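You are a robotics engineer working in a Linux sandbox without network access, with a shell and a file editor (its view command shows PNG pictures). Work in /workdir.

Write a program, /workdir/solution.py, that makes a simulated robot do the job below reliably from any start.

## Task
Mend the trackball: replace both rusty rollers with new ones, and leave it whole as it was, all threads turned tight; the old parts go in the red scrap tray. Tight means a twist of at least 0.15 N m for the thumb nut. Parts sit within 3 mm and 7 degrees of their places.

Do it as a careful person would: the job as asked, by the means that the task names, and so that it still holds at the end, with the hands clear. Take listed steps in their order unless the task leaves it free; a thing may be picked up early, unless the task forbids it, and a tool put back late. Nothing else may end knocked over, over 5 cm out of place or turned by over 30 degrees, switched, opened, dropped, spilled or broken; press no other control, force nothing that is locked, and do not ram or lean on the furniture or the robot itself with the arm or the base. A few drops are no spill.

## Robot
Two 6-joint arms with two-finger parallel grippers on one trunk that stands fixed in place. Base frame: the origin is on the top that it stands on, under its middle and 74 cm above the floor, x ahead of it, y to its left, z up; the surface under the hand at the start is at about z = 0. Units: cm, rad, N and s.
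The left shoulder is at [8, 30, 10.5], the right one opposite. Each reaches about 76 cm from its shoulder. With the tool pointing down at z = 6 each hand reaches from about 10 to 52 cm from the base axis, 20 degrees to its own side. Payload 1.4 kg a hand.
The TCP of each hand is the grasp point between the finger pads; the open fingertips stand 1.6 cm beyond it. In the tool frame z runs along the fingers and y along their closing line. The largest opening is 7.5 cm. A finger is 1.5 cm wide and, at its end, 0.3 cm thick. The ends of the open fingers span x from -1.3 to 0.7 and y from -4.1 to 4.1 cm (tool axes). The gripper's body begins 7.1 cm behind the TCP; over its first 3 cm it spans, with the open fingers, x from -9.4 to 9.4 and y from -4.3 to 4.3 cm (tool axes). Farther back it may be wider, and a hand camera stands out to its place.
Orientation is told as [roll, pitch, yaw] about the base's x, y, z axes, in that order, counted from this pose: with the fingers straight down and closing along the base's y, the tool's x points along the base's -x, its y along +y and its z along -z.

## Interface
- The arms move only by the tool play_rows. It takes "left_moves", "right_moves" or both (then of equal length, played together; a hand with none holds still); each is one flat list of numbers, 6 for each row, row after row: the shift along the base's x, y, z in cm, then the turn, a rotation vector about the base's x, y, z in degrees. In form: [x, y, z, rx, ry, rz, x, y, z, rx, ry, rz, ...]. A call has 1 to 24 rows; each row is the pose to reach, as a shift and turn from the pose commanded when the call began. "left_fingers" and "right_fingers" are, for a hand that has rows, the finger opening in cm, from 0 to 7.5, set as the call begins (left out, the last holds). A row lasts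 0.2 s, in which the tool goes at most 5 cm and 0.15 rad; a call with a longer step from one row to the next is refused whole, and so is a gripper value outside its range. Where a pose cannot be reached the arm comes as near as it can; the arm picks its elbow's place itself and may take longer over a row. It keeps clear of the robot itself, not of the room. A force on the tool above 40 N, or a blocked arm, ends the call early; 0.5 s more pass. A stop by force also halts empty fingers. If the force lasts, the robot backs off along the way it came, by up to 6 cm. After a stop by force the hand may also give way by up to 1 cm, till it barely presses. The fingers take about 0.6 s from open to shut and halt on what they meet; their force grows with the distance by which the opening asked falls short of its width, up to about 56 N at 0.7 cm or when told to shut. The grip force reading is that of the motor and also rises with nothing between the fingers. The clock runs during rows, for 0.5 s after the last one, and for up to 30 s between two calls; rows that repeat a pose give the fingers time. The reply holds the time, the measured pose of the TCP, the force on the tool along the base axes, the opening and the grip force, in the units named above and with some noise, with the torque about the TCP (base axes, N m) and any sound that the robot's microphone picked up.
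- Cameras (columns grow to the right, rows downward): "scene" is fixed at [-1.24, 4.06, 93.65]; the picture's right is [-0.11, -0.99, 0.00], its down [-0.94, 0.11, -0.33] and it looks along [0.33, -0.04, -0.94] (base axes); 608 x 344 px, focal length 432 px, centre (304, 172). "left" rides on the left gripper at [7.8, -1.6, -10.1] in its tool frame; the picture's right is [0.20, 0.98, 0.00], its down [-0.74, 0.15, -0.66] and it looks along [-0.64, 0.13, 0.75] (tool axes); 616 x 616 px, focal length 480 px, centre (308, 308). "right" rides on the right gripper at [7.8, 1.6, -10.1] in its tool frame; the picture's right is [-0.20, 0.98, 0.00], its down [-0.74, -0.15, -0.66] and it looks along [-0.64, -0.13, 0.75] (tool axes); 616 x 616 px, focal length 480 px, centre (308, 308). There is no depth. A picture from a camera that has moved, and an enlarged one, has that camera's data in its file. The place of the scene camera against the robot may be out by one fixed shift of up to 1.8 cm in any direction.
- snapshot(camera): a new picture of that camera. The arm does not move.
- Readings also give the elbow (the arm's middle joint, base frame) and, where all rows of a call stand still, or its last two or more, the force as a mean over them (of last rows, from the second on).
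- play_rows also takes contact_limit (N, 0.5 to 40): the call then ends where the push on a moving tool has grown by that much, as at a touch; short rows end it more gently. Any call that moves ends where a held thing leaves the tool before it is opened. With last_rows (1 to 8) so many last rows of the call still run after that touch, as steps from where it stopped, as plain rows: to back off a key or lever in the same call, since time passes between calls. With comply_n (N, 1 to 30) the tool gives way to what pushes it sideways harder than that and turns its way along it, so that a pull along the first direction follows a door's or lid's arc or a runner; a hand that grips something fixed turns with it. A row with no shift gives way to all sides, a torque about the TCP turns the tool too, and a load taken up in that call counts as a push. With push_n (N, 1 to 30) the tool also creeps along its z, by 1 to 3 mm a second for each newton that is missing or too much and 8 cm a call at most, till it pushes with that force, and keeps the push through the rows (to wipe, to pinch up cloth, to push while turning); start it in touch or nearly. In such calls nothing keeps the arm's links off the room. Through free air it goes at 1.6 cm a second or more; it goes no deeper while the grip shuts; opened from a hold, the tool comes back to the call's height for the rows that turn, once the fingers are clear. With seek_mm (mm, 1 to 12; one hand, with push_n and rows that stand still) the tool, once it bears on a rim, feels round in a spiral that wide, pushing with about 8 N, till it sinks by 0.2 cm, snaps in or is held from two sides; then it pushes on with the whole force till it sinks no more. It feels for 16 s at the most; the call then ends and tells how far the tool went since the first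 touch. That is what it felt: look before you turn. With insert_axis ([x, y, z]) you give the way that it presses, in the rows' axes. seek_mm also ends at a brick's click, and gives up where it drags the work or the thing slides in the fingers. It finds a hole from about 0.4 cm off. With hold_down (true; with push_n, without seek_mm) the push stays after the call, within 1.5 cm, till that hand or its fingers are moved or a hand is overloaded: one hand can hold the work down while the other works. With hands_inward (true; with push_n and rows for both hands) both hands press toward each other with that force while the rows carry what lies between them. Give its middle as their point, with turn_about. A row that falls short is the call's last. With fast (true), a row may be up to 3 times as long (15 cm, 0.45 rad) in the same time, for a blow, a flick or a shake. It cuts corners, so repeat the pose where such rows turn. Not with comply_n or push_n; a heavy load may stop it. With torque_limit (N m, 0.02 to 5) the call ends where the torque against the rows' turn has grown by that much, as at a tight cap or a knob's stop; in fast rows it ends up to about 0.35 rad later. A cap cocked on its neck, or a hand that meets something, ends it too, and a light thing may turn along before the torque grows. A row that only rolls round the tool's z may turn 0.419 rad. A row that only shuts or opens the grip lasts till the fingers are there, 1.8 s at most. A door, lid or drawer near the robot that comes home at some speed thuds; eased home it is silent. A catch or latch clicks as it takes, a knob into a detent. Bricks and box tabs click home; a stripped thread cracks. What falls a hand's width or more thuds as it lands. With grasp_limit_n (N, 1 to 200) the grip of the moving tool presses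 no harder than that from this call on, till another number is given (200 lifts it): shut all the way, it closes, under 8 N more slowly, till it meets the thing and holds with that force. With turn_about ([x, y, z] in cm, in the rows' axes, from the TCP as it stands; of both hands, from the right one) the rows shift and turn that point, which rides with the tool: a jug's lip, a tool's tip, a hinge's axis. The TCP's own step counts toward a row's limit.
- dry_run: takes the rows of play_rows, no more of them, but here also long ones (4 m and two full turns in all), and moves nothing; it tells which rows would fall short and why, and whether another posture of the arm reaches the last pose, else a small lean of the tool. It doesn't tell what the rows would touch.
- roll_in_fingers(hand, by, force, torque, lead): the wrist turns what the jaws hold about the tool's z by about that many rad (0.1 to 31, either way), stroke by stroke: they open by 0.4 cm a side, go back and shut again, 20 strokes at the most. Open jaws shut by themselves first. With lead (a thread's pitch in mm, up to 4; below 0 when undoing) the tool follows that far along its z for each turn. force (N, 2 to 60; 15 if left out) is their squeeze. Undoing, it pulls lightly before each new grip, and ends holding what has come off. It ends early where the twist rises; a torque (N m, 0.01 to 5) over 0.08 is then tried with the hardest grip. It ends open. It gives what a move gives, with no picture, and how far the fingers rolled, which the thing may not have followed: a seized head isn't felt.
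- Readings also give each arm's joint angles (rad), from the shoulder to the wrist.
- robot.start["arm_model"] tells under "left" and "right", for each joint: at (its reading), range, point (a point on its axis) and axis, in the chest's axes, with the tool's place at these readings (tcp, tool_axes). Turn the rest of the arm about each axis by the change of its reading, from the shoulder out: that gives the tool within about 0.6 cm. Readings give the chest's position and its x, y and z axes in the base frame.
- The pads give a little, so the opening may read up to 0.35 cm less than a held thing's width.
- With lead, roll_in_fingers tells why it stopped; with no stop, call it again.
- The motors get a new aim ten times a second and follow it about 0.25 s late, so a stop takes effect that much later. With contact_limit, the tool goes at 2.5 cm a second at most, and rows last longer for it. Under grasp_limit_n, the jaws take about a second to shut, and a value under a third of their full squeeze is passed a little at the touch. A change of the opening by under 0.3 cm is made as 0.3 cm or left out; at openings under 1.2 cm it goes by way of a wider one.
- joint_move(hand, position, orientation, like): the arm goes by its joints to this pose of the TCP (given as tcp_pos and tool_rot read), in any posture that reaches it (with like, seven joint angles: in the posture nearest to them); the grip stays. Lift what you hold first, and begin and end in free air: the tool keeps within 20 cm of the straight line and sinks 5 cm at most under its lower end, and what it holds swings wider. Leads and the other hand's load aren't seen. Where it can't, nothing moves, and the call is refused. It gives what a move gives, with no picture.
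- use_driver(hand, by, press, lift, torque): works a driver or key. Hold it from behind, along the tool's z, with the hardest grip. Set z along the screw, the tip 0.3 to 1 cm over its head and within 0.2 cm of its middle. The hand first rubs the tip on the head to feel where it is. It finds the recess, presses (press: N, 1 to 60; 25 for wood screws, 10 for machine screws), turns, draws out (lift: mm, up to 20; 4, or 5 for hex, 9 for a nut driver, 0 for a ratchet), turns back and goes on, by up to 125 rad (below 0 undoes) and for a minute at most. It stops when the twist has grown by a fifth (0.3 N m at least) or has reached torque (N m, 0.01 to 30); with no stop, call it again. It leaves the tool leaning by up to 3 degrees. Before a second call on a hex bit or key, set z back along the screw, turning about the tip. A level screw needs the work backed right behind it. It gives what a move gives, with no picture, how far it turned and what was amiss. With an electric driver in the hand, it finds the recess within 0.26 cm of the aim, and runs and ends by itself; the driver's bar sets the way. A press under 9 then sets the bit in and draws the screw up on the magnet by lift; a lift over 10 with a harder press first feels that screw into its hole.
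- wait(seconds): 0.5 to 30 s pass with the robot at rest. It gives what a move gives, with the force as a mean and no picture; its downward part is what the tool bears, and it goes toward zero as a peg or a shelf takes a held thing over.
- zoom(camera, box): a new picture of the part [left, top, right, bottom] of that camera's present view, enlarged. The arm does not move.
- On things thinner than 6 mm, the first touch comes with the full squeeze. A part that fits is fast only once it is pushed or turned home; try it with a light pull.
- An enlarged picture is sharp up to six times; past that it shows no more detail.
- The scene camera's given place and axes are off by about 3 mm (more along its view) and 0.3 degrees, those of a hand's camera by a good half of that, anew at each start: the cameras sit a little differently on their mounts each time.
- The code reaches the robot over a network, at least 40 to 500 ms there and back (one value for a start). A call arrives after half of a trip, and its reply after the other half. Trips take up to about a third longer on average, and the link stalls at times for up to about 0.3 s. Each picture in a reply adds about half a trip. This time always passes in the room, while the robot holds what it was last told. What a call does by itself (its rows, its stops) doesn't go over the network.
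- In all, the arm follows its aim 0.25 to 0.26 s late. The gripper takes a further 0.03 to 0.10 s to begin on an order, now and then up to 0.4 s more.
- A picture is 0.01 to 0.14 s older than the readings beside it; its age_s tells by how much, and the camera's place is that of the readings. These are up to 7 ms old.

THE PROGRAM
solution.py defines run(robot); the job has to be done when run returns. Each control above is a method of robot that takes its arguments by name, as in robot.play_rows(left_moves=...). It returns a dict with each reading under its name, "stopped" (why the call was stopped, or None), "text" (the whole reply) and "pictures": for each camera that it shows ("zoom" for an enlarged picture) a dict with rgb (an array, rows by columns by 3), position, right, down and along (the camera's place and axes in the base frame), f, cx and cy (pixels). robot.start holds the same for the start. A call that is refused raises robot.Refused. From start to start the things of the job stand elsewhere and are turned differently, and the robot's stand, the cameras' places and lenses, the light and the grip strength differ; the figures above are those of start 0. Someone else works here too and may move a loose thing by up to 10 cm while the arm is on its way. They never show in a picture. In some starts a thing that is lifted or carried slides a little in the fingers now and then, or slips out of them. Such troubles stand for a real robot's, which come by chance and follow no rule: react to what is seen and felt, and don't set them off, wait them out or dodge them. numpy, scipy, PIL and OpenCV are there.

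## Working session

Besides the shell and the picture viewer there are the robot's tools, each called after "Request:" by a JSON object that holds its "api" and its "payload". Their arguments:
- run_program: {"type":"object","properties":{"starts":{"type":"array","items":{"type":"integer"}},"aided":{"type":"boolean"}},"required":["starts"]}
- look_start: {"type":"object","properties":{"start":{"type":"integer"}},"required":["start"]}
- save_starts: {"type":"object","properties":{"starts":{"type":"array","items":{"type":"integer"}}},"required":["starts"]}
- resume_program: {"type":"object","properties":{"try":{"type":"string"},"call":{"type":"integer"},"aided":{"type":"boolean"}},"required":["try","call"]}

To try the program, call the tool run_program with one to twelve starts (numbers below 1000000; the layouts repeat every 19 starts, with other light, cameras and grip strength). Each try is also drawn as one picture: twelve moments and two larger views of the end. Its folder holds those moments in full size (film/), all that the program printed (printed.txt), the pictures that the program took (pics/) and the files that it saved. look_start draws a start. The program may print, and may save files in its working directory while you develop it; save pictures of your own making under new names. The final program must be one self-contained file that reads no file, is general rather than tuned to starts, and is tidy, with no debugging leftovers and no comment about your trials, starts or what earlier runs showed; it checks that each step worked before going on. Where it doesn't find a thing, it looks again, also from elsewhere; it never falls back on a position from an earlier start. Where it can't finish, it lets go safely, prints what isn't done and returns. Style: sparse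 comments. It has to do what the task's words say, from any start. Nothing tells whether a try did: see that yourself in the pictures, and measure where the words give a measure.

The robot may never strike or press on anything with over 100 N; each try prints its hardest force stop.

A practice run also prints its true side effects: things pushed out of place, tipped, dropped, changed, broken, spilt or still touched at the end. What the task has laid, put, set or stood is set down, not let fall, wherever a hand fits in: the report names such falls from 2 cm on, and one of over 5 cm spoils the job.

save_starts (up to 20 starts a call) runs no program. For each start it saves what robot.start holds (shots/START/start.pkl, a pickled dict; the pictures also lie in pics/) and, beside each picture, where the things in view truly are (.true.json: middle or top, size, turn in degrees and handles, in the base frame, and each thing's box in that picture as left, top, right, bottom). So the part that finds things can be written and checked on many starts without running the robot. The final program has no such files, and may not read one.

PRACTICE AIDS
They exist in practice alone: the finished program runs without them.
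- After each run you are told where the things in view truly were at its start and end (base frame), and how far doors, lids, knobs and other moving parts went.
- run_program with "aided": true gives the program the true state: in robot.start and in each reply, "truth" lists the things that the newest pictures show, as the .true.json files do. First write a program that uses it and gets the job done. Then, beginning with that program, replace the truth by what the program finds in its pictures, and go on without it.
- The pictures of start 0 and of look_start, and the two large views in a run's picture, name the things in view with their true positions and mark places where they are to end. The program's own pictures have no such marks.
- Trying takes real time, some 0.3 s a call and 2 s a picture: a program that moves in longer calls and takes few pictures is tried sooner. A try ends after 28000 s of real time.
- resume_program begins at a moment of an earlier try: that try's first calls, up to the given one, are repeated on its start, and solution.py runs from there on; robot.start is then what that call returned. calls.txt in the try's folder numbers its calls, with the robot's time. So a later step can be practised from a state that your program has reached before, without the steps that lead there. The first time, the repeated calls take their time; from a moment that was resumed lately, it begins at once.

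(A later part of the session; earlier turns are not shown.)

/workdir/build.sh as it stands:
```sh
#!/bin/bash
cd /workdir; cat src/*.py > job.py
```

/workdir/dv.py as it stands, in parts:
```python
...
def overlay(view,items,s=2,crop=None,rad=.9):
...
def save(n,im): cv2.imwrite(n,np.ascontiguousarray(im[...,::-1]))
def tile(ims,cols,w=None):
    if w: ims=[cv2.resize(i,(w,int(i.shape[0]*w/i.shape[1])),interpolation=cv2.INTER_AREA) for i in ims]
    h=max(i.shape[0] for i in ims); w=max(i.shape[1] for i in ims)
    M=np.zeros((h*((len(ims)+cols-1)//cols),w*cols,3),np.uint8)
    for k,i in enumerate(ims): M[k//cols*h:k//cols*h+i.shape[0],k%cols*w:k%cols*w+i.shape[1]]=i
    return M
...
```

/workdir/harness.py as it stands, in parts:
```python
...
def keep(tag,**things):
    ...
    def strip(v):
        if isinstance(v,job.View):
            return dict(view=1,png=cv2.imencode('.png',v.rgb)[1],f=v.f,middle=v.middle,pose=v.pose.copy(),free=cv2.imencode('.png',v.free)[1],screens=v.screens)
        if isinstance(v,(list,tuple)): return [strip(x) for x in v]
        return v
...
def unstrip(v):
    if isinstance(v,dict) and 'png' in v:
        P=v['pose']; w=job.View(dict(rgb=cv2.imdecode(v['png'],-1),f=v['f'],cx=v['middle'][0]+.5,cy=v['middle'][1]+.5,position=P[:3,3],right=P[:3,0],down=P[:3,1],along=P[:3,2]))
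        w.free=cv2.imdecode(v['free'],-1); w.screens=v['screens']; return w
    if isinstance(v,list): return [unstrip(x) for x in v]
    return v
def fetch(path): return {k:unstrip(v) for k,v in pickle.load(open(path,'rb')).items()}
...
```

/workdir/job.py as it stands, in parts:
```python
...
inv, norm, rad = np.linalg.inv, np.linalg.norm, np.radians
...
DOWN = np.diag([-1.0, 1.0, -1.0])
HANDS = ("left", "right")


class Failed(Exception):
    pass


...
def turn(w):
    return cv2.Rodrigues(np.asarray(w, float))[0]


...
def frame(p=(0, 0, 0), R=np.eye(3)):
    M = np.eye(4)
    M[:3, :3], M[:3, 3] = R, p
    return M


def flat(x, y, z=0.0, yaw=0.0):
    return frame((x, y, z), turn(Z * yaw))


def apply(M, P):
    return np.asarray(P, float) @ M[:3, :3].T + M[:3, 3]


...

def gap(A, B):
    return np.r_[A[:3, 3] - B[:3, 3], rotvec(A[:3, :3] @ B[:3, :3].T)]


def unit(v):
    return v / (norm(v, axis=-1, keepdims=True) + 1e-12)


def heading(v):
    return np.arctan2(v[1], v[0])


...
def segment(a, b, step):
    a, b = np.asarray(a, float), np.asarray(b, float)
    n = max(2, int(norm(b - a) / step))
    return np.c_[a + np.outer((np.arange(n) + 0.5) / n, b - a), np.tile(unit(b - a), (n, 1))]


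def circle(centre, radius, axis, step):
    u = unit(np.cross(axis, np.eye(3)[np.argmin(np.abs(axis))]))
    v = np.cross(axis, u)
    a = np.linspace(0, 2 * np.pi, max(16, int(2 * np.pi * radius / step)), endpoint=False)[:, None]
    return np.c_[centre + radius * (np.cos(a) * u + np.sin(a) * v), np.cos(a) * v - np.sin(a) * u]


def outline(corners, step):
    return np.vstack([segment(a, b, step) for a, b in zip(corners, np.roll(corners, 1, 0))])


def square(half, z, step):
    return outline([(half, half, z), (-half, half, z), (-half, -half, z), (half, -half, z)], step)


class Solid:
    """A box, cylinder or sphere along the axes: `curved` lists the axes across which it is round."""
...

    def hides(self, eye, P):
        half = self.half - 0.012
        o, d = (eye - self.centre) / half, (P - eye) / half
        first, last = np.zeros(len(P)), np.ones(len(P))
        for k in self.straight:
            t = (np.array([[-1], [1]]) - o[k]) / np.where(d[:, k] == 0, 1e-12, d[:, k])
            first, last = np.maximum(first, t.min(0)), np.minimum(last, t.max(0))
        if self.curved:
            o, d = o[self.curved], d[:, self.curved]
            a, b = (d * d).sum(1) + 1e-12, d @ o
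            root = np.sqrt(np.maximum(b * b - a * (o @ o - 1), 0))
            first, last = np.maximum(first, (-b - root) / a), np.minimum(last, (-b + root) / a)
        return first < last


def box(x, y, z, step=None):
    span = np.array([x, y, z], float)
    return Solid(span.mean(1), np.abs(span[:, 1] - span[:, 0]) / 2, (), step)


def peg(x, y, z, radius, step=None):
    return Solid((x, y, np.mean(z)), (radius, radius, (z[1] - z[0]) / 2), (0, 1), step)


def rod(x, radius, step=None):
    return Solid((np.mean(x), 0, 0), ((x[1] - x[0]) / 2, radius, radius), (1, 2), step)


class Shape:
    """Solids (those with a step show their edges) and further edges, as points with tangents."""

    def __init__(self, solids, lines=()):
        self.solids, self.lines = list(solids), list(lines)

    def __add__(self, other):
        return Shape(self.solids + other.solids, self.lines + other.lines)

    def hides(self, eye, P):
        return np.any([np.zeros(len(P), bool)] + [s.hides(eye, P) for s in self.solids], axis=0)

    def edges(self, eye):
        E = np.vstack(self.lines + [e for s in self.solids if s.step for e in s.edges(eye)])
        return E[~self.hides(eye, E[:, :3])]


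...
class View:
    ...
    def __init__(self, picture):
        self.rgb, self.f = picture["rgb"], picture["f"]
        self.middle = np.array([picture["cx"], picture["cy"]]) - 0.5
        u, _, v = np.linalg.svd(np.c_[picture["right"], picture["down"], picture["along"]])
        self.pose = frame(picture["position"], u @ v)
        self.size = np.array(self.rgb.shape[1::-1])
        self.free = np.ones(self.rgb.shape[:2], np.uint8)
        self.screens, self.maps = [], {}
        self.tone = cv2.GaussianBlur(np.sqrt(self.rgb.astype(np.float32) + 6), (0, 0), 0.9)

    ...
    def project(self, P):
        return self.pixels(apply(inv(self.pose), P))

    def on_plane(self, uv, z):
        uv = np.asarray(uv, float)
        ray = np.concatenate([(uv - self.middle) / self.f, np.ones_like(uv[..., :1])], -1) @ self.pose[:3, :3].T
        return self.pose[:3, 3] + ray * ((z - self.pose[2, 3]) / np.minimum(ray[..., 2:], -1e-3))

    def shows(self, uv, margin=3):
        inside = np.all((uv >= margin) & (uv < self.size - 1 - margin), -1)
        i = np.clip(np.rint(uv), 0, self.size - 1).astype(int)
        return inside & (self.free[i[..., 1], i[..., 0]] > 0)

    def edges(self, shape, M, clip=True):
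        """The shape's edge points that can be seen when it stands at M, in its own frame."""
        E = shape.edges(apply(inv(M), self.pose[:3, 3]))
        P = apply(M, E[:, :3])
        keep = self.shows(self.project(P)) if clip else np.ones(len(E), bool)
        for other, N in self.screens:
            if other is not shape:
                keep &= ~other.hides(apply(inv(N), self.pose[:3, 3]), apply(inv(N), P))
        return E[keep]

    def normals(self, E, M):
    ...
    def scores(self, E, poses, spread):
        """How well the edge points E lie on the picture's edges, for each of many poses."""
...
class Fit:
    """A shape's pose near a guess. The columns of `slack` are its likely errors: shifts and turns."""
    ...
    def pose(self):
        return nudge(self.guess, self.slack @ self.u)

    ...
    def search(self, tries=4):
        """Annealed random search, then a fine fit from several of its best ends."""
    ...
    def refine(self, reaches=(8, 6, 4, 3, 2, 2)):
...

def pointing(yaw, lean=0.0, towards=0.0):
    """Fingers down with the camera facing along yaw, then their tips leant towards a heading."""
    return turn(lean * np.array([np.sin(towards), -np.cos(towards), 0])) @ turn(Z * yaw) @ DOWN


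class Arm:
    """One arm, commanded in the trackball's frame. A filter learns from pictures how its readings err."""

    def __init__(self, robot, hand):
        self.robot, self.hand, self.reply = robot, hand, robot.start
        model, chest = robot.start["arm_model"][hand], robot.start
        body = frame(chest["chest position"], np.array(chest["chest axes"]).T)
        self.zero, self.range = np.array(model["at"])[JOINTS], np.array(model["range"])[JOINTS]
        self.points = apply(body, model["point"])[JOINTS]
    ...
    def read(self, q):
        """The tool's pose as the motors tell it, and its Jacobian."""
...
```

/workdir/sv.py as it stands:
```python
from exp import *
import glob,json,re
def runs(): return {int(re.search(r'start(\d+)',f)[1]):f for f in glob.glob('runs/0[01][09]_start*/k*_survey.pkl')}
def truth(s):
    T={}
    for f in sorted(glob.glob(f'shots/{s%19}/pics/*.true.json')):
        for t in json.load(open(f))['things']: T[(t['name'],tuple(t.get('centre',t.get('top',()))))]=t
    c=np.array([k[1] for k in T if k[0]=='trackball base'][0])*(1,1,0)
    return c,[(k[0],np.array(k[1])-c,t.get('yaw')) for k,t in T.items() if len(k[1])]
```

```bash
cd /workdir && mkdir -p old && cp -r src old/src1 && cp job.py old/job1.py && cp exp.py old/ && mv t*.py vis0.py dev0.py kin.py old/ && python - <<'E'
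s=open('src/a_geom.py').read()
s=s.replace('''class Failed(Exception):
    pass
''','''class Mishap(Exception):
    """A step went wrong; it may be tried again."""
''')
s=s.replace('''def gap(A, B):''','''def raised(M, height):
    return frame(M[:3, 3] + Z * height, M[:3, :3])


def gap(A, B):''')
s=s.replace('''def apply(M, P):''','''def spun(axis, degrees):
    return frame(R=turn(axis * rad(degrees)))


def apply(M, P):''')
s=s.replace('''def outline(corners, step):
    return np.vstack([segment(a, b, step) for a, b in zip(corners, np.roll(corners, 1, 0))])


def square(half, z, step):
    return outline([(half, half, z), (-half, half, z), (-half, -half, z), (half, -half, z)], step)
''','''def rectangle(x, y, z, step, corner=0.0):
    return np.vstack([segment((corner - x, s * y, z), (x - corner, s * y, z), step) for s in (-1, 1)]
                     + [segment((s * x, corner - y, z), (s * x, y - corner, z), step) for s in (-1, 1)])
''')
s=s.replace('''        return first < last

''','''        return first < last

    def distance(self, P):
        d = np.abs(P - self.centre)
        out = (d - self.half)[:, self.straight]
        if self.curved:
            out = np.c_[out, norm(d[:, self.curved], axis=1) - self.half[self.curved[0]]]
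        return norm(np.maximum(out, 0), axis=1) + np.minimum(out.max(1), 0)

    def skin(self):
        U = np.stack(np.meshgrid(*[np.linspace(-1, 1, 3 + int(1.4 * h)) for h in self.half]), -1).reshape(-1, 3)
        U = U[np.abs(U).max(1) == 1]
        U[:, self.curved] = unit(U[:, self.curved])
        return self.centre + U * self.half

''')
i=s.index('class Shape:')
s=s[:i]+'''def walls(x, y, z, thick):
    return ([box((-x, x), (s * y, s * (y - thick)), z) for s in (-1, 1)]
            + [box((s * x, s * (x - thick)), (-y, y), z) for s in (-1, 1)])


class Shape:
    """Solids (those with a step show their edges) and further edges, as points with tangents."""

    def __init__(self, solids, lines=()):
        self.solids, self.lines = list(solids), list(lines)
        self.skin = np.vstack([np.zeros((0, 3))] + [s.skin() for s in self.solids])
        P = np.vstack([self.skin] + [E[:, :3] for E in self.lines])
        self.bounds = box(*zip(P.min(0) - 0.1, P.max(0) + 0.1))

    def hides(self, eye, P):
        hidden = self.bounds.hides(eye, P)
        if hidden.any():
            Q = P[hidden]
            hidden[hidden] = np.any([np.zeros(len(Q), bool)] + [s.hides(eye, Q) for s in self.solids], axis=0)
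        return hidden

    def edges(self, eye):
        E = np.vstack(self.lines + [e for s in self.solids if s.step for e in s.edges(eye)])
        return E[~self.hides(eye, E[:, :3])]

    def distance(self, P):
        d = self.bounds.distance(P)
        near = d < 3
        if near.any():
            d[near] = np.min([s.distance(P[near]) for s in self.solids], axis=0)
        return d


class Group:
    """Shapes, each with its pose."""

    def __init__(self, items):
        self.items = [(shape, M, inv(M)) for shape, M in items]

    def hides(self, eye, P, besides=None):
        hidden = np.zeros(len(P), bool)
        for shape, _, back in self.items:
            if back is not besides:
                hidden |= shape.hides(apply(back, eye), apply(back, P))
        return hidden

    def edges(self, eye):
        out = []
        for shape, M, back in self.items:
            E = shape.edges(apply(back, eye))
            out.append(np.c_[apply(M, E[:, :3]), E[:, 3:] @ M[:3, :3].T])
        E = np.vstack(out)
        return E[~self.hides(eye, E[:, :3])]

    def distance(self, P):
        return np.min([shape.distance(apply(back, P)) for shape, _, back in self.items], axis=0)
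'''
s=s.replace('''    def hides(self, eye, P, besides=None):
        hidden = np.zeros(len(P), bool)
        for shape, _, back in self.items:
            if back is not besides:
                hidden |= shape.hides(apply(back, eye), apply(back, P))''','''    def hides(self, eye, P):
        hidden = np.zeros(len(P), bool)
        for shape, _, back in self.items:
            hidden |= shape.hides(apply(back, eye), apply(back, P))''')
s=s.replace("HANDS = (","HERE = np.eye(4)\nHANDS = (")
open('src/a_geom.py','w').write(s)
E
cat > src/b_models.py <<'E'


# ---------------------------------------------------------------- the hand

TIP = 1.48


def pointing(yaw, lean=0.0, towards=None):
    """Fingers down with the camera facing along yaw, then their tips leant towards a heading."""
    towards = yaw if towards is None else towards
    return turn(lean * np.array([np.sin(towards), -np.cos(towards), 0])) @ turn(Z * yaw) @ DOWN


def facing(M):
    return heading(M[:3, 1]) - np.pi / 2


def finger_points(width, side):
    """Corners of one finger: along its outer edge on the camera's side, then along its pad's far edge."""
    P = np.array([(0.66, 0.267, 1.38), (0.685, 0.708, -1.21), (0.675, 1.644, -3.42),
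                  (-0.89, -0.039, 1.18), (-4.36, 0.134, -2.92), (0.5, -0.039, TIP), (-0.65, -0.039, TIP),
                  (0.664, 0.02, TIP), (0.664, 0.15, TIP)])
    return (P + (0, width / 2, 0)) * (1, side, 1)


def fingers(width):
    return Shape([], [segment(P[a], P[b], step) for P in (finger_points(width, s) for s in (-1, 1))
                      for a, b, step in ((0, 1, 0.2), (1, 2, 0.2), (3, 4, 0.2), (5, 6, 0.18), (7, 8, 0.04))])


def hand_points(*widths):
    P = [(x, y, z) for x in (-9.4, -4.7, 0, 4.7, 9.4) for y in (-4.5, 0, 4.5) for z in (-7.1, -12)]
    for z in (TIP, 1.1, 0.6, 0, -0.7, -1.5, -2.4, -3.4, -5):
        far, thick = max(-0.65 - 0.84 * (TIP - z), -5.5), np.interp(z, (-5, -3.4, -1.2, TIP), (2.3, 1.65, 0.7, 0.27))
        for x in np.linspace(far, 0.68, 5):
            P += [(x, s * (w / 2 + np.interp(x, (far, 0), (0.25, thick))), z) for s in (-1, 1) for w in widths]
    return np.array(P)


# ---------------------------------------------------------------- the parts, in the trackball's frame

BOARD_Z, FLOOR_Z, LID_Z, HALF = 1.4, 2.0, 6.3, 6.4
BOARD_HALF = np.array([15.0, 37.0])
STUDS = [flat(-5, 5, LID_Z), flat(5, -5, LID_Z)]
SEATS = [flat(3.35, 0, 3.6, np.pi / 2), flat(0, 3.35, 3.6)]
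BALL_SEAT, BALL_REST = flat(0, 0, 4.92), flat(9, 14, 4.66)
THREAD, LEAD = 0.6, 0.1 / (2 * np.pi)


def bearings(foot):
    solids = []
    for s, stop in ((1, -0.12), (-1, -0.5)):
        x = (1.2 * s, 1.7 * s)
        solids += [box(x, (-1.08, 1.08), (-foot, -0.82), 0.3), box((1.77 * s, 2.06 * s), (-0.6, 0.6), (-foot, stop), 0.3)]
        solids += [box(x, (0.85 * t, 1.08 * t), (-0.82, -0.17), 0.3) for t in (-1, 1)]
    return Shape(solids)


BOARD = Shape([box((-15, 15), (-37, 37), (0, BOARD_Z), 0.8)])
BLOCKS = Shape([box(*((6.43 * s, 7.55 * s), (-1.79, 1.79))[::k], (BOARD_Z, 2.37), 0.4) for s in (-1, 1) for k in (-1, 1)])
RING = Shape([peg(9, 14, (BOARD_Z, 2.22), 1.89, 0.3)], [circle((9, 14, 2.22), 1.49, Z, 0.3)])
BASE = Shape(walls(HALF, HALF, (BOARD_Z, 4), 0.4)
             + [peg(*M[:2, 3], z, r, 0.2) for M in STUDS for z, r in (((FLOOR_Z, 5.97), 0.67), ((5.97, 6.83), 0.29))],
             [rectangle(h, h, z, 0.35) for h, z in ((HALF, 4), (6, 4), (6, FLOOR_Z), (HALF, BOARD_Z))])
CRADLES = [(bearings(1.8), flat(x, y, 3.2, np.pi / 2)) for x, y in ((-2.5, -19), (-10, -19), (-1.5, 32.5), (-9, 32.5))]
OUTSIDE = [(shape, HERE) for shape in (BOARD, BLOCKS, RING, BASE)] + CRADLES
INSIDE = [(bearings(1.6), M) for M in SEATS]
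IDLER = (Shape([rod((-0.75, 0.75), 0.7)]), flat(-2.37, -2.37, 3.6, -np.pi / 4))
LEAFLET = (Shape([box((0, 1), (-25, 25), (0, 33))]), frame((15, 0, 0), turn(Y * 0.61)))
TRUNK = Shape([peg(0, 0, (0, 70), 4.5)] + [box((-4, 11), (20 * s, 40 * s), (0, 2)) for s in (-1, 1)]
              + [peg(6, 30 * s, (0, 14), 6) for s in (-1, 1)])


def ground(P):
    return np.where(np.all(np.abs(np.asarray(P)[..., :2]) < BOARD_HALF, -1), BOARD_Z, 0.0)


class Part:
    """A kind of thing: how it looks, how it lies, and how it may be held.

    paints: points of each colour; the first colour, at `key`, is what a search starts from.
    holds: (cost, the tool's pose on it); spins: turns that leave it the same; loose: axes it is seen to turn about.
    """

    def __init__(self, name, shape, paints, key, rest, yaws, loose, grain,
                 holds=(), spins=(HERE,), width=0.0, opening=0.0, force=30, rise=2.5):
        self.name, self.shape, self.key, self.rest, self.grain = name, shape, np.array(key, float), rest, grain
        self.paints = {colour: np.array(P, float)[:, :3] for colour, P in paints.items()}
        self.yaws, self.loose, self.spins = rad(np.array(yaws, float)), np.array(loose, float), spins
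        self.holds = [(cost, inv(M)) for cost, M in holds]
        self.width, self.opening, self.force, self.rise = width, opening, force, rise

    def lying(self, x, y, yaw=0.0, z=None):
        return flat(x, y, ground((x, y)) if z is None else z, yaw) @ self.rest

    def slack(self, pose, shift, turns, axes=np.eye(3)):
        """Likely errors along and about the given axes, less the turns that can't be seen."""
        seen = pose[:3, :3] @ np.diag(self.loose) @ pose[:3, :3].T
        out = np.zeros((6, 6))
        out[:3, :3], out[3:, 3:] = axes * shift, seen @ (axes * turns)
        return out


def grip_at(point, pitch, yaw=0, pad=(0, 0, 0)):
    return frame(point, pointing(rad(yaw), rad(pitch))) @ frame(-np.array(pad))


def roller(name, colour):
    shape = Shape([rod((-1.2, 1.2), 0.7, 0.15), rod((1.2, 1.7), 0.8, 0.15), rod((-1.7, -1.2), 0.8, 0.15),
                   rod((-2.9, -1.7), 0.3, 0.15), rod((-3.1, -2.9), 1.3, 0.15)])
    paints = {"black": np.vstack([circle(X * x, 0.62, X, 1) for x in (-3.1, -2.9)]),
              colour: np.vstack([circle(X * x, 0.7, X, 1) for x in (-0.9, -0.5, 0.5, 0.9)])}
    holds = [(abs(pitch - 10) / 15 + yaw / 180, grip_at((0, 0, 0), pitch, yaw, (-0.25, 0, TIP - 0.6)))
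             for yaw in (0, 180) for pitch in (10, 5, 15, 0, 20, 26, -8)]
    return Part(name, shape, paints, (-3, 0, 0), frame((0, 0, 0.98), turn(Y * 0.107)), range(0, 360, 15), (0, 1, 1), 0.4,
                holds, [spun(X, a) for a in range(-32, 33, 4)], width=1.32, opening=3.0)


NEW, RUSTY = roller("new roller", "grey"), roller("rusty roller", "orange")
NUT = Part("thumb nut", Shape([peg(0, 0, (0, 1.18), 1.235, 0.15)], [circle((0, 0, 1.18), 0.3, Z, 0.15)]),
           {"black": circle((0, 0, 1.18), 0.8, Z, 1)}, (0, 0, 1.1), HERE, [0], (1, 1, 0), 0.3,
           [(pitch / 15, grip_at((0, 0, 1.75), pitch)) for pitch in range(0, 22, 3)],
           [spun(Z, a) for a in range(0, 360, 15)], width=2.27, opening=3.8)
BALL = Part("ball", Shape([Solid((0, 0, 0), [2.86] * 3, (0, 1, 2), 0.25)]),
            {"orange": np.vstack([circle(Z * z, r, Z, 1) for z, r in ((2.7, 0.95), (2.05, 2.0))])},
            (0, 0, 0), flat(0, 0, 2.86), [0], (0, 0, 0), 0.6,
            [(pitch / 15, grip_at((0, 0, 0), pitch, 0, (-0.1, 0, TIP - 0.52))) for pitch in range(0, 25, 4)],
            [spun(Z, a) for a in range(0, 360, 15)], width=5.62, opening=7.0)
COVER = Part("cover", Shape([box((-HALF, HALF), (-HALF, HALF), (4, LID_Z), 0.35)]
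                            + [box((-0.8 * s, 3.15 * s), (4.25 * s, 5.15 * s), (LID_Z, 7.3), 0.25) for s in (-1, 1)],
                            [circle((0, 0, LID_Z), 2.75, Z, 0.3)] + [circle(M[:3, 3], 0.37, Z, 0.15) for M in STUDS]),
             {"pale": circle((0, 0, LID_Z), 3.7, Z, 1)}, (0, 3.6, LID_Z), flat(0, 0, -4), range(0, 180, 10), (1, 1, 1), 0.8,
             [(abs(pitch - 6) / 15, grip_at((x * s, 4.7 * s, 7.98), pitch, yaw + 90 - 90 * s))
              for s in (1, -1) for x, yaw in ((0.2, 0), (1.0, 180)) for pitch in range(0, 25, 3)],
             width=0.9, opening=2.4, force=200, rise=5.0)
TRAY = Part("scrap tray", Shape(walls(7.3, 4.85, (0, 2.48), 0.15),
                                [rectangle(x, y, z, 0.3, 0.9) for x, y, z in ((7.5, 5, 2.48), (7.23, 4.74, 2.48), (7.3, 4.85, 0))]),
            {"red": rectangle(6, 3.7, 2.5, 1.5)}, (0, 0, 1.5), HERE, range(0, 180, 10), (1, 1, 1), 0.8)
WHOLE = Part("trackball", Group(OUTSIDE[:3] + [(COVER.shape, HERE), (BALL.shape, BALL_SEAT)] + [(NUT.shape, M) for M in STUDS]),
             {"orange": apply(BALL_SEAT, BALL.paints["orange"]), "pale": COVER.paints["pale"],
              "black": np.vstack([apply(M, NUT.paints["black"]) for M in STUDS])},
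             (0, 0, 7), HERE, range(0, 360, 5), (1, 1, 1), 0.6)
E
python - <<'E'
s=open('/workdir/src/c_view.py').read()
s=s.replace("self.screens, self.maps = [], {}","self.screens, self.maps, self.masks = Group([]), {}, {}")
s=s.replace('''    def edges(self, shape, M, clip=True):
        """The shape's edge points that can be seen when it stands at M, in its own frame."""
        E = shape.edges(apply(inv(M), self.pose[:3, 3]))
        P = apply(M, E[:, :3])
        keep = self.shows(self.project(P)) if clip else np.ones(len(E), bool)
        for other, N in self.screens:
            if other is not shape:
                keep &= ~other.hides(apply(inv(N), self.pose[:3, 3]), apply(inv(N), P))
        return E[keep]
''','''    def sees(self, P):
        seen = self.shows(self.project(P))
        seen[seen] = ~self.screens.hides(self.pose[:3, 3], P[seen])
        return seen

    def edges(self, shape, M):
        """The shape's edge points that can be seen when it stands at M, in its own frame."""
        E = shape.edges(apply(inv(M), self.pose[:3, 3]))
        return E[self.sees(apply(M, E[:, :3]))]

    def mask(self, colour):
        """Where the picture has a colour; tint and brightness are judged against the blue board."""
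        if not self.masks:
            r, g, b = np.moveaxis(2 * np.log(self.tone), 2, 0)
            r, b = r - g, b - g
            blue = (r < -0.06) & (r > -0.33) & (b > 0.01) & (b < 0.28) & (g > 4.2) & (self.free > 0)
            r0, b0, g0 = (np.median(c[blue]) for c in (r, b, g)) if blue.sum() > 3000 else (-0.17, 0.11, 4.9)
            plain = (np.abs(r) < 0.36) & (np.abs(b) < 0.36)
            self.masks = {"black": plain & (cv2.erode(g, np.ones((3, 3))) < g0 - 0.6), "grey": plain & (g > g0 - 1.1),
                          "pale": plain & (r - b > r0 - b0 + 0.17) & (g > g0 - 0.9),
                          "orange": (r > 0.36) & (b < -0.22 * r - 0.15), "red": (r > 0.6) & (b > -0.22 * r - 0.1),
                          "bare": (np.hypot(r - r0, b - b0) < 0.11) & (g > g0 - 1.0) | (r < -0.4)}
        return self.masks[colour]

    def share(self, colour, P, unseen=0.5):
        """The share of the points (last but one axis) that show in a colour."""
        uv = self.project(P)
        i = np.clip(np.rint(uv), 0, self.size - 1).astype(int)
        return np.where(self.shows(uv), self.mask(colour)[i[..., 1], i[..., 0]], unseen).mean(-1)
''')
s+='''

def painted(view, part, pose):
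    """How well the worst of a part's colours agrees with the view."""
    shares = []
    for colour, P in part.paints.items():
        P = apply(pose, P[~part.shape.hides(apply(inv(pose), view.pose[:3, 3]), P)])
        P = P[view.sees(P)]
        if len(P) > 2:
            shares.append(view.share(colour, P))
    return min(shares, default=0.0)


def match(view, part, guess, slack, least=0.4, wide=True):
    """A fit of the part near a guess, if its edges and colours agree with the view."""
    fit = Fit([view], part.shape, guess, slack)
    fit = fit.search() if wide else fit.refine((5, 4, 3, 2, 2))
    whole = len(part.shape.edges(apply(inv(fit.pose), view.pose[:3, 3])))
    if fit.quality > least and fit.count > 0.3 * whole and painted(view, part, fit.pose) > 0.6:
        return fit


def hunches(view, part, height, allowed, most=5):
    """Likely poses of a part anywhere in a view, the best first."""
    eye, uv = view.pose[:3, 3], np.argwhere((view.mask(next(iter(part.paints))) & (view.free > 0))[::2, ::2])[:, ::-1] * 2
    lift = apply(part.rest, part.key)[2]
    P = view.on_plane(uv, lift + BOARD_Z)
    P = view.on_plane(uv, lift + height(P)[:, None])
    P = P[allowed(P)]
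    P = P[np.unique(np.rint(P[:, :2] / part.grain), axis=0, return_index=True)[1]]
    blocks, found = np.unique(P[:, :2] // max(8, norm(eye) / 5), axis=0, return_inverse=True)[1].ravel(), []
    for Q in (P[blocks == k] for k in np.unique(blocks)):
        spread = int(np.clip(0.6 * part.grain * view.f / norm(Q[0] - eye) + 1, 1, 8)) * 2
        for yaw in part.yaws:
            poses = np.tile(flat(0, 0, 0, yaw) @ part.rest, (len(Q), 1, 1))
            poses[:, :3, 3] = Q - poses[0, :3, :3] @ part.key
            own = apply(inv(poses.mean(0)), eye)
            colour = np.ones(len(Q))
            for name, points in part.paints.items():
                points = points[~part.shape.hides(own, points)]
                if len(points):
                    colour *= view.share(name, points @ poses[0, :3, :3].T + poses[:, None, :3, 3])
            if colour.max() > 0.4:
                E, poses, colour = part.shape.edges(own), poses[colour > 0.4], colour[colour > 0.4]
                score = view.scores(E[::len(E) // 90 + 1], poses, spread) * np.sqrt(colour)
                found += [(score[k], poses[k]) for k in np.argsort(-score)[:2] if score[k] > 0.25]
    kept = []
    for _, M in sorted(found, key=lambda f: -f[0]):
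        if len(kept) < most and all(norm(gap(M, N) * (1, 1, 1, 3, 3, 3)) > 4 * part.grain for N in kept):
            kept.append(M)
    return kept


def detect(view, part, height, allowed):
    """Fits of the part anywhere in a view."""
    fits = [match(view, part, M, part.slack(M, (0.5, 0.5, 0.5), np.array([0.3, 0.3, 0.35]) / (1 + 5 * part.grain)))
            for M in hunches(view, part, height, allowed)]
    return [fit for fit in fits if fit]
'''
open('/workdir/src/c_view.py','w').write(s)
s=open('/workdir/src/d_arm.py').read()
i=s.index('def pointing'); j=s.index('class Arm')
s=s[:i]+s[j:]
s=s.replace('Failed(','Mishap(')
open('/workdir/src/d_arm.py','w').write(s)
E
./build.sh; cat > exp.py <<'E'
from harness import *
from job import *
E
sed -i "s/screens=v.screens)/screens=[(s,M) for s,M,_ in v.screens.items])/; s/w.screens=v\['screens'\]/w.screens=job.Group(v['screens'])/" harness.py
cat > t1.py <<'E'
from sv import *
for s,f in sorted(runs().items()):
    d=fetch(f); c,T=truth(s); v=d['scene']; t=time.time()
    fits=detect(v,WHOLE,lambda P:np.zeros(len(P)),lambda P:(P[:,0]>15)&(P[:,0]<52)&(abs(P[:,1])<30))
    print(s,'%.1fs'%(time.time()-t),[('%.2f'%f.quality,np.round(gap(f.pose,frame(c))[[0,1,2,5]],2).tolist()) for f in fits])
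E
python t1.py
```

```text
19 0.8s [('0.58', [1.1, -0.95, -0.2, -3.14]), ('0.58', [1.1, -0.95, -0.21, 0.0])]
20 1.5s [('0.78', [0.49, 0.98, 0.03, 0.0]), ('0.72', [0.49, 0.98, 0.02, -3.14])]
21 1.4s [('0.67', [0.98, -0.45, -0.13, -0.0]), ('0.66', [0.99, -0.46, -0.15, 3.14])]
22 0.6s [('0.76', [0.2, 1.27, -0.26, -0.01]), ('0.69', [0.21, 1.26, -0.29, 3.14])]
23 1.4s [('0.65', [-0.34, -1.66, -0.45, 0.0]), ('0.61', [-0.34, -1.67, -0.46, -3.14])]
24 1.3s [('0.78', [0.51, 0.85, -0.41, -0.0]), ('0.72', [0.52, 0.85, -0.4, 3.14])]
25 1.7s [('0.75', [0.74, 2.02, -0.28, 0.0]), ('0.69', [0.74, 2.03, -0.24, -3.14]), ('0.42', [18.93, -9.65, -0.29, 0.07]), ('0.42', [19.02, -10.38, -0.04, -3.06])]
26 1.4s [('0.55', [-1.06, -0.57, -0.02, -3.14]), ('0.55', [-1.06, -0.57, -0.02, 0.0])]
27 1.3s [('0.60', [-1.24, 0.04, -0.58, -0.0]), ('0.59', [-1.24, 0.04, -0.59, 3.14]), ('0.40', [17.22, -15.66, 0.3, 3.06])]
28 1.3s [('0.76', [-0.39, -0.84, 0.04, 0.0]), ('0.70', [-0.4, -0.84, 0.04, -3.14])]
29 0.7s [('0.76', [-0.13, 0.81, -0.02, 0.0]), ('0.70', [-0.13, 0.81, -0.01, -3.14])]
30 0.4s []
31 0.8s []
32 1.1s [('0.80', [1.55, -0.46, -0.04, -0.0]), ('0.74', [1.55, -0.46, -0.04, 3.14])]
33 0.9s [('0.79', [-0.95, -1.1, -0.24, -0.0]), ('0.73', [-0.95, -1.1, -0.24, 3.14])]
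36 0.8s [('0.80', [-0.8, -1.33, -0.52, -0.0]), ('0.73', [-0.79, -1.33, -0.5, 3.14])]
```

```bash
cd /workdir && cat > t2.py <<'E'
from sv import *
ims=[]
for s in (30,31,19,26):
    d=fetch(runs()[s]); c,T=truth(s); v=d['scene']
    H=hunches(v,WHOLE,lambda P:np.zeros(len(P)),lambda P:(P[:,0]>15)&(P[:,0]<52)&(abs(P[:,1])<30))
    print(s,[np.round(gap(M,frame(c))[[0,1,5]],2).tolist() for M in H])
    f=Fit([v],WHOLE.shape,frame(c),np.r_[1,1,.5,.01,.01,.03]).search(); print(f.quality,f.count,len(WHOLE.shape.edges(apply(inv(f.pose),v.pose[:3,3]))),[(k,v.share(k,apply(f.pose,P))) for k,P in WHOLE.paints.items()])
    ims.append(dv.overlay(v,[(WHOLE.shape,f.pose)],1.5,rad=.6))
dv.save('v/a.png',dv.tile(ims,2))
E
python t2.py
```

```text
30 []
0.6237164353035152 1134 1208 [('orange', np.float64(0.8125)), ('pale', np.float64(0.0)), ('black', np.float64(1.0))]
31 [[15.49, -12.63, -0.17], [15.49, -12.63, 2.97]]
0.6888426181998855 1093 1205 [('orange', np.float64(0.84375)), ('pale', np.float64(0.0)), ('black', np.float64(1.0))]
19 [[1.11, -0.41, 3.14], [1.11, -0.41, 0.0]]
0.5851167632361947 1141 1209 [('orange', np.float64(0.875)), ('pale', np.float64(1.0)), ('black', np.float64(1.0))]
26 [[-1.19, -0.86, 3.14], [-1.19, -0.86, 0.0], [18.19, -14.72, -0.09], [18.19, -14.72, 3.05]]
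0.5496951439701411 1109 1166 [('orange', np.float64(0.90625)), ('pale', np.float64(1.0)), ('black', np.float64(0.84375))]
```

View /workdir/v/a.png

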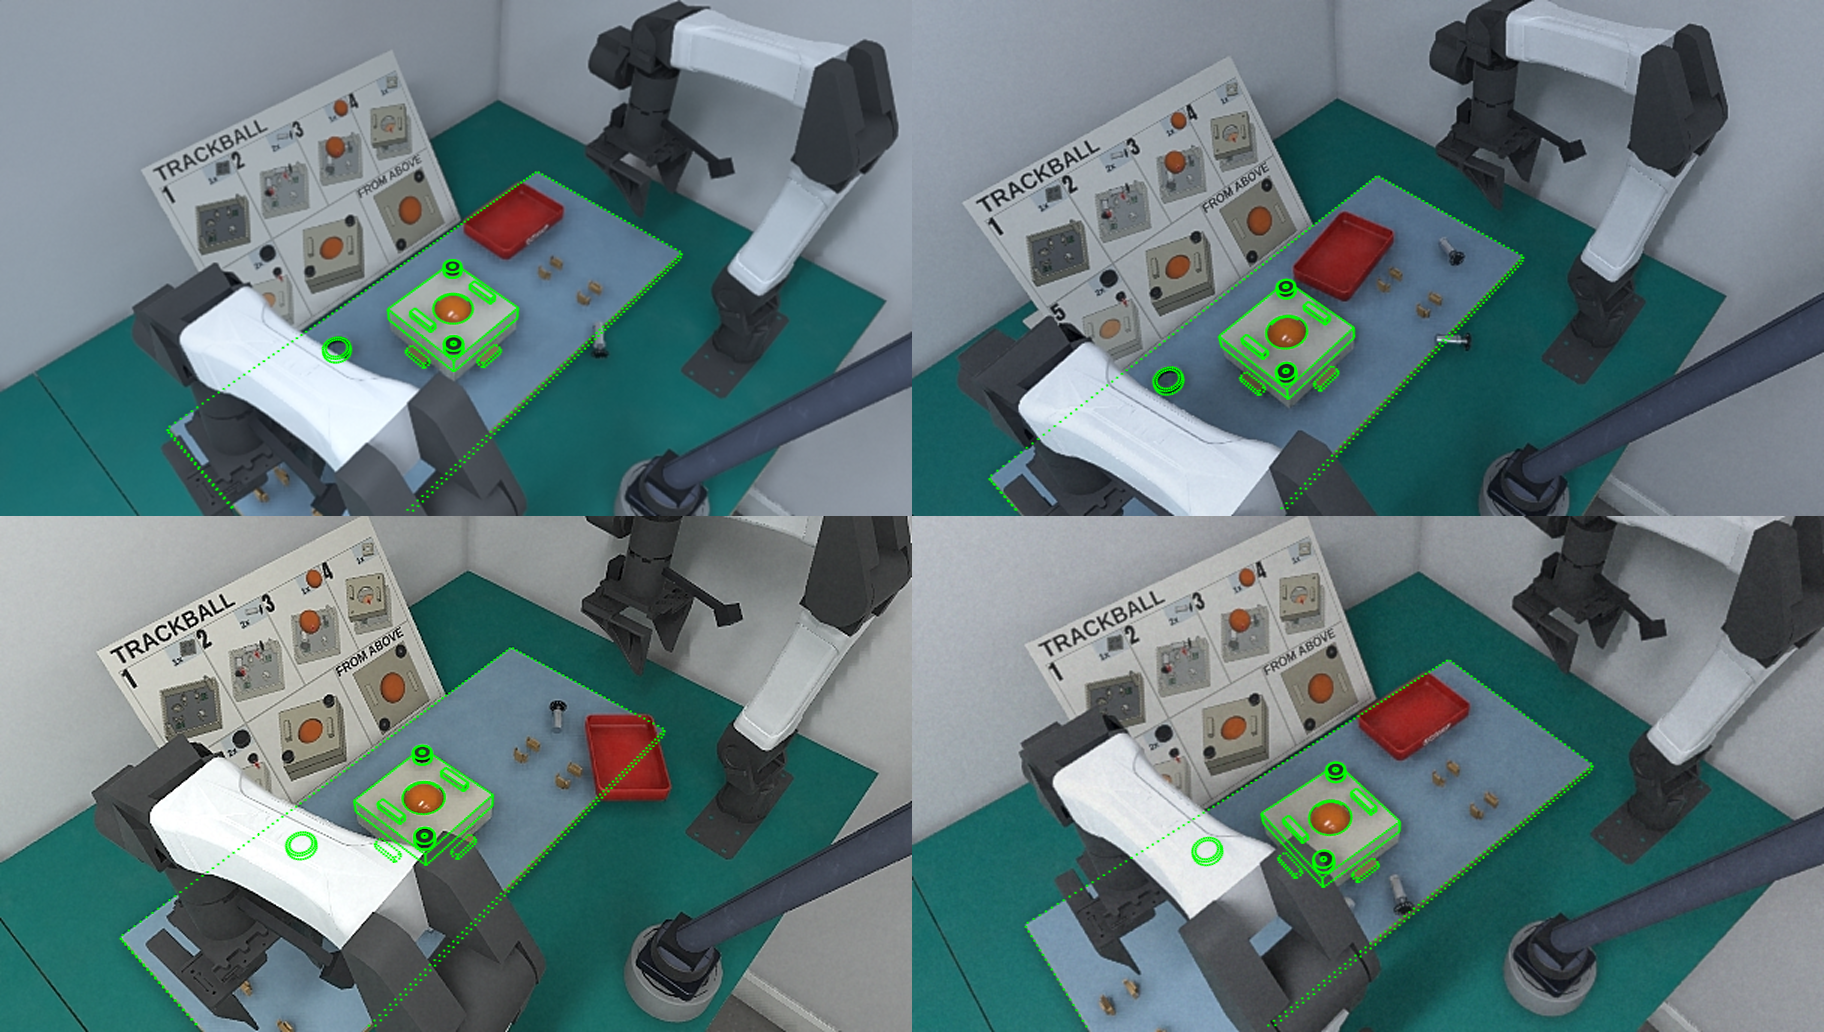

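```bash
cd /workdir && python - <<'E'
s=open('src/c_view.py').read()
s=s.replace('''            r0, b0, g0 = (np.median(c[blue]) for c in (r, b, g)) if blue.sum() > 3000 else (-0.17, 0.11, 4.9)
''','''            uv = np.argwhere(blue[::4, ::4])[:, ::-1] * 4
            u, v = uv[ground(self.on_plane(uv, BOARD_Z)) > 0].T
            r0, b0, g0 = (np.median(c[v, u]) for c in (r, b, g)) if len(u) > 300 else (-0.17, 0.11, np.percentile(g, 70))
''')
open('src/c_view.py','w').write(s)
s=open('src/b_models.py').read()
s=s.replace('Group(OUTSIDE[:3] + [(COVER','Group(OUTSIDE + [(COVER').replace('"pale": COVER.paints["pale"],','"grey": COVER.paints["pale"],')
open('src/b_models.py','w').write(s)
E
./build.sh; cat > t1.py <<'E'
from sv import *
FIX=WHOLE.shape
def allowed(P): return (P[:,0]<15.5)&(P[:,0]>-30)&(abs(P[:,1])<42)&(abs(P[:,:2]).max(1)>6.4)
for s,f in sorted(runs().items()):
    d=fetch(f); c,T=truth(s); v=d['scene']; t=time.time()
    fits=detect(v,WHOLE,lambda P:np.zeros(len(P)),lambda P:(P[:,0]>15)&(P[:,0]<52)&(abs(P[:,1])<30))
    print(s,'%.1fs'%(time.time()-t),[('%.2f'%f.quality,round(gap(f.pose,frame(c))[5],2).item()) for f in fits],end=' ')
    B=inv(max(fits,key=lambda f:f.quality).pose); t=time.time()
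    for v in d['tiles']: v.pose=B@v.pose
    f=Fit(d['tiles'],FIX,HERE,np.r_[.2,.2,.3,.004,.004,.004]).refine((5,3,2))
    for v in d['tiles']: v.pose=inv(f.pose)@v.pose; v.screens=FIX
    print('tiles %.2f %.1fs'%(f.quality,time.time()-t),end=' ')
    for part,name,mid in ((NEW,'new roller',(-.7,0,0)),(TRAY,'scrap tray',(0,0,1.25))):
        t=time.time(); tr=np.array([x[1] for x in T if x[0]==name]); out={}
        for v in d['tiles']:
            for f in detect(v,part,ground,allowed):
                p=apply(f.pose,mid); e=norm(tr-p,axis=1); k=e.argmin() if e.min()<1.5 else tuple(np.round(p[:2]).astype(int).tolist())
                out.setdefault(str(k),[]).append('%.2f/%.2f'%(f.quality,e.min()))
        print('\n     ',name,'%.1fs'%(time.time()-t),' | '.join(k+': '+' '.join(sorted(x)[::-1][:4]) for k,x in sorted(out.items())),end='')
    print()
E
python t1.py
```

```text
19 1.6s [('0.55', 0.0)] tiles 0.52 0.4s 
      new roller 8.9s (0, 33): 0.45/24.14 | (2, 31): 0.45/22.99 | (2, 34): 0.47/25.74 | (3, 32): 0.41/24.30 | 1: 0.76/0.46 0.76/0.45 0.75/0.23 0.75/0.11
      scrap tray 2.2s (-14, -24): 0.43/3.59 | (-14, -25): 0.46/2.43 | (-15, -25): 0.53/2.08 | (-16, -30): 0.44/3.22 | 0: 0.82/0.27 0.74/0.24 0.68/1.02
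20 2.7s [('0.70', 0.0), ('0.51', 3.14)] tiles 0.69 0.4s 
      new roller 8.4s (-1, 32): 0.41/41.25 | (-1, 33): 0.44/41.65 0.41/41.85 0.41/41.42 | (-2, 32): 0.42/41.28 | (0, 33): 0.46/42.19 0.42/41.98 | (9, -43): 0.46/25.44 | 0: 0.67/0.07 0.66/0.07 | 1: 0.66/0.04
      scrap tray 1.9s (11, -20): 0.41/3.56 0.40/3.46 | (11, -21): 0.40/3.47 | (6, -20): 0.41/3.63 0.40/3.64 | 0: 0.81/0.71 0.81/0.56 0.79/0.39
21 4.0s [('0.64', -0.0), ('0.46', 3.14)] tiles 0.64 0.4s 
      new roller 6.9s (13, 26): 0.44/31.48 | (8, -4): 0.54/1.99 0.50/1.99 | (8, -6): 0.59/2.03 | (9, -1): 0.44/4.27 0.43/4.40 | (9, -2): 0.44/3.60 | (9, -4): 0.51/1.88 | 0: 0.68/0.08 0.66/0.59 0.65/0.09 0.62/0.50
      scrap tray 2.7s (11, -21): 0.51/3.47 0.46/3.33 0.43/3.42 | (8, -20): 0.61/3.12 0.60/2.95 | 0: 0.72/0.52 0.71/0.62 0.71/0.18
22 1.6s [('0.63', -0.01), ('0.45', 3.14)] tiles 0.64 0.4s 
      new roller 7.3s (-13, 1): 0.47/1.98 0.42/2.17 | (-6, 27): 0.45/29.00 | (-6, 30): 0.54/31.79 | (12, 31): 0.49/40.33 | (6, 28): 0.53/34.58 | (7, 32): 0.60/38.07 | 0: 0.72/0.11 0.67/0.05 0.66/0.03 0.65/0.06 | 1: 0.61/0.51 0.60/0.48 0.59/0.37 0.56/0.49
      scrap tray 2.0s (10, -21): 0.58/3.02 | (11, -21): 0.66/3.48 0.52/3.25 0.50/3.12 0.46/3.48 | (8, -21): 0.60/1.91 | 0: 0.82/0.23 0.81/0.42 0.74/0.44
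23 2.8s [('0.61', 0.0), ('0.44', -3.14)] tiles 0.63 0.4s 
      new roller 8.3s (-13, -17): 0.60/1.88 | (6, 32): 0.41/42.56 | (8, 31): 0.44/41.88 | 0: 0.58/0.15 0.56/0.11 0.47/0.69 0.45/0.83 | 1: 0.63/0.05 0.62/0.49 0.62/0.08 0.62/0.07
      scrap tray 2.7s (6, -19): 0.40/3.12 | (6, -20): 0.40/2.72 | (7, -20): 0.45/2.51 | (9, -20): 0.44/3.09 | 0: 0.60/0.29 0.59/0.78 0.58/0.24
24 2.5s [('0.72', -0.0), ('0.54', 3.14)] tiles 0.70 0.4s 
      new roller 8.6s (-1, 32): 0.40/35.94 | (-27, 34): 0.44/51.38 | (10, -34): 0.51/23.50 0.50/23.53 | (6, -29): 0.50/17.74 | 0: 0.68/0.22 0.65/0.17 | 1: 0.64/0.17 0.63/0.12 0.63/0.08
      scrap tray 2.1s (11, -20): 0.56/3.54 0.56/3.38 | (11, -21): 0.58/2.84 0.52/3.45 0.40/3.26 | (8, -18): 0.44/4.74 | 0: 0.81/0.10 0.70/0.13
25 4.1s [('0.65', 0.0), ('0.49', -3.14)] tiles 0.66 0.4s 
      new roller 8.4s (-24, -37): 0.42/22.99 | (-27, -41): 0.42/27.45 | (15, -13): 0.56/23.81 | (15, 30): 0.47/36.49 | (2, 30): 0.45/27.28 | (3, 29): 0.50/27.30 | (4, 29): 0.47/27.46 | 0: 0.75/0.02 0.74/0.28 0.74/0.01 0.73/0.03 | 1: 0.71/0.08 0.69/0.10 0.69/0.09 0.68/0.08
      scrap tray 1.9s (11, -21): 0.45/3.47 | (7, -20): 0.45/2.77 | 0: 0.83/0.16 0.83/0.13 0.73/0.66 0.73/0.64
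26 3.0s [('0.41', -3.14), ('0.55', 0.0)] tiles 0.55 0.4s 
      new roller 7.7s (-15, -1): 0.44/2.14 | (-15, 2): 0.51/3.23 0.46/3.33 | (7, 29): 0.56/28.40 | (7, 30): 0.47/29.29 | (9, 29): 0.49/29.31 | (9, 30): 0.47/30.10 | 0: 0.71/0.04 0.71/0.04 0.70/0.31 0.70/0.26
      scrap tray 2.7s (11, -20): 0.43/3.43 | (11, -21): 0.51/3.27 | (8, -21): 0.53/1.81 0.51/2.23 0.51/2.22 0.43/2.67 | 0: 0.61/0.25 0.60/0.37 0.60/0.05
27 3.8s [('0.57', -0.0), ('0.43', 3.14)] tiles 0.58 0.4s 
      new roller 7.8s (-29, -8): 0.43/17.45 | (5, 26): 0.46/32.65 0.46/32.64 | (5, 28): 0.56/34.61 0.54/34.61 | (6, 27): 0.44/34.08 0.44/34.01 | (6, 28): 0.48/35.14 0.40/34.94 | 0: 0.74/0.36 0.72/1.38 0.70/0.12 0.70/0.09 | 1: 0.72/0.08 0.69/0.06
      scrap tray 3.0s (5, -21): 0.51/1.79 | (7, -18): 0.50/2.88 | (8, -18): 0.63/3.13 | (8, -19): 0.42/3.18 0.42/3.17 0.41/2.71 | 0: 0.69/0.33 0.67/0.37 0.67/0.29
28 2.0s [('0.70', 0.0), ('0.50', -3.14)] tiles 0.71 0.4s 
      new roller 7.6s (-1, 32): 0.41/31.21 | (-1, 33): 0.48/31.43 | (-2, 33): 0.48/31.37 0.44/31.18 | (-9, -18): 0.45/2.04 0.45/2.00 | (10, -43): 0.44/30.70 | (11, -43): 0.48/31.25 | 0: 0.68/0.05 0.66/0.32 0.66/0.06 0.58/0.22
      scrap tray 1.9s (6, -20): 0.41/3.76 | 0: 0.76/0.36 0.74/0.08 0.73/0.28 0.54/0.58
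29 1.8s [('0.68', 0.0), ('0.51', -3.14)] tiles 0.65 0.4s 
      new roller 8.4s (-1, -6): 0.50/12.95 | (-1, -7): 0.42/14.27 | (-7, 37): 0.43/38.86 | (-7, 38): 0.42/39.78 | (0, -41): 0.46/29.17 | (1, -9): 0.45/16.03 | (2, -41): 0.43/30.56 | (3, -42): 0.44/32.39 | (6, -5): 0.42/20.48 | 0: 0.64/0.18 0.63/0.16 0.61/0.22 0.56/0.30
      scrap tray 1.5s (11, -21): 0.50/3.45 0.42/3.48 | 0: 0.81/0.13 0.79/0.11 0.65/0.36
30 1.8s [('0.58', 0.0), ('0.40', -3.14)] tiles 0.59 0.4s 
      new roller 8.1s (-1, 29): 0.43/17.84 0.43/17.82 | (-30, -40): 0.46/29.94 | (-32, -36): 0.44/27.38 | (0, 29): 0.43/18.37 | (1, 29): 0.41/18.51
      scrap tray 1.8s (10, -20): 0.55/3.27 0.55/3.03 | (10, -21): 0.57/3.02 0.54/2.82 | 0: 0.63/1.41 0.62/1.13 0.58/0.25
31 2.1s [('0.65', -0.0), ('0.43', 3.14)] tiles 0.64 0.4s 
      new roller 7.3s (-32, -41): 0.47/28.41 | (-8, -27): 0.41/3.47 | 0: 0.63/1.11 | 1: 0.71/0.06 0.70/0.45 0.69/0.08 0.68/0.46
      scrap tray 2.5s (5, -16): 0.55/1.87 | (7, -15): 0.43/3.21 | (7, -16): 0.41/2.80 | (8, -15): 0.51/3.54 | 0: 0.63/1.44 0.61/0.14 0.60/0.17
32 1.7s [('0.69', -0.0), ('0.54', 3.14)] tiles 0.66 0.4s 
      new roller 8.4s (-7, 31): 0.40/47.48 | (-7, 32): 0.45/47.66 0.45/47.64 0.44/47.54 | (-8, 30): 0.44/46.22 | (-8, 31): 0.46/46.70 | (2, -43): 0.47/22.34 | (3, -43): 0.45/23.12 | (4, -45): 0.42/25.26 | (4, 34): 0.47/53.39 | 0: 0.65/0.83 0.61/0.77 | 1: 0.68/0.09 0.67/0.09
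      scrap tray 2.1s (11, -20): 0.52/3.53 0.52/3.52 0.51/3.48 0.51/3.43 | (11, -25): 0.47/3.50 | (6, -20): 0.43/3.68 0.43/3.62 | 0: 0.80/0.28 0.79/0.24
33 1.8s [('0.70', -0.0), ('0.54', 3.14)] tiles 0.67 0.4s 
      new roller 8.3s (-1, -6): 0.46/11.18 | (-5, 33): 0.47/48.77 0.43/48.83 | (-6, 38): 0.51/53.63 | (-9, 32): 0.41/48.07 | (4, -43): 0.47/28.18 | (6, -44): 0.43/30.59 | (6, 36): 0.41/53.11 | (7, 38): 0.43/55.44 | 0: 0.73/0.11 0.72/0.11 | 1: 0.76/0.05 0.75/0.14 0.74/0.10 0.73/0.12
      scrap tray 2.1s (10, -21): 0.42/2.80 | (11, -20): 0.49/3.55 | (6, -20): 0.44/3.70 | (9, -20): 0.43/2.60 | 0: 0.77/0.39 0.77/0.11
36 2.0s [('0.71', -0.0), ('0.52', 3.14)] tiles 0.68 0.4s 
      new roller 8.8s (-10, 33): 0.48/38.71 | (-11, -3): 0.41/2.02 | (-7, 39): 0.46/44.99 | (-7, 40): 0.43/45.41 | (-8, 34): 0.47/39.39 0.45/39.37 0.41/39.52 | (-9, 33): 0.45/38.50 | (2, -9): 0.55/13.63 | (3, -43): 0.46/40.64 | (3, -9): 0.46/14.91 | (4, -9): 0.71/16.43 0.70/16.42 0.69/16.40 0.49/16.29 | (5, -8): 0.53/17.00 0.50/17.12 | 0: 0.68/0.16 0.68/0.15 0.67/0.17 0.65/0.13
      scrap tray 1.9s (11, -20): 0.46/3.53 0.46/3.52 0.44/3.55 0.44/3.53 | (6, -20): 0.42/3.63 0.42/3.62 | 0: 0.86/0.06 0.86/0.06 0.55/0.60
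```

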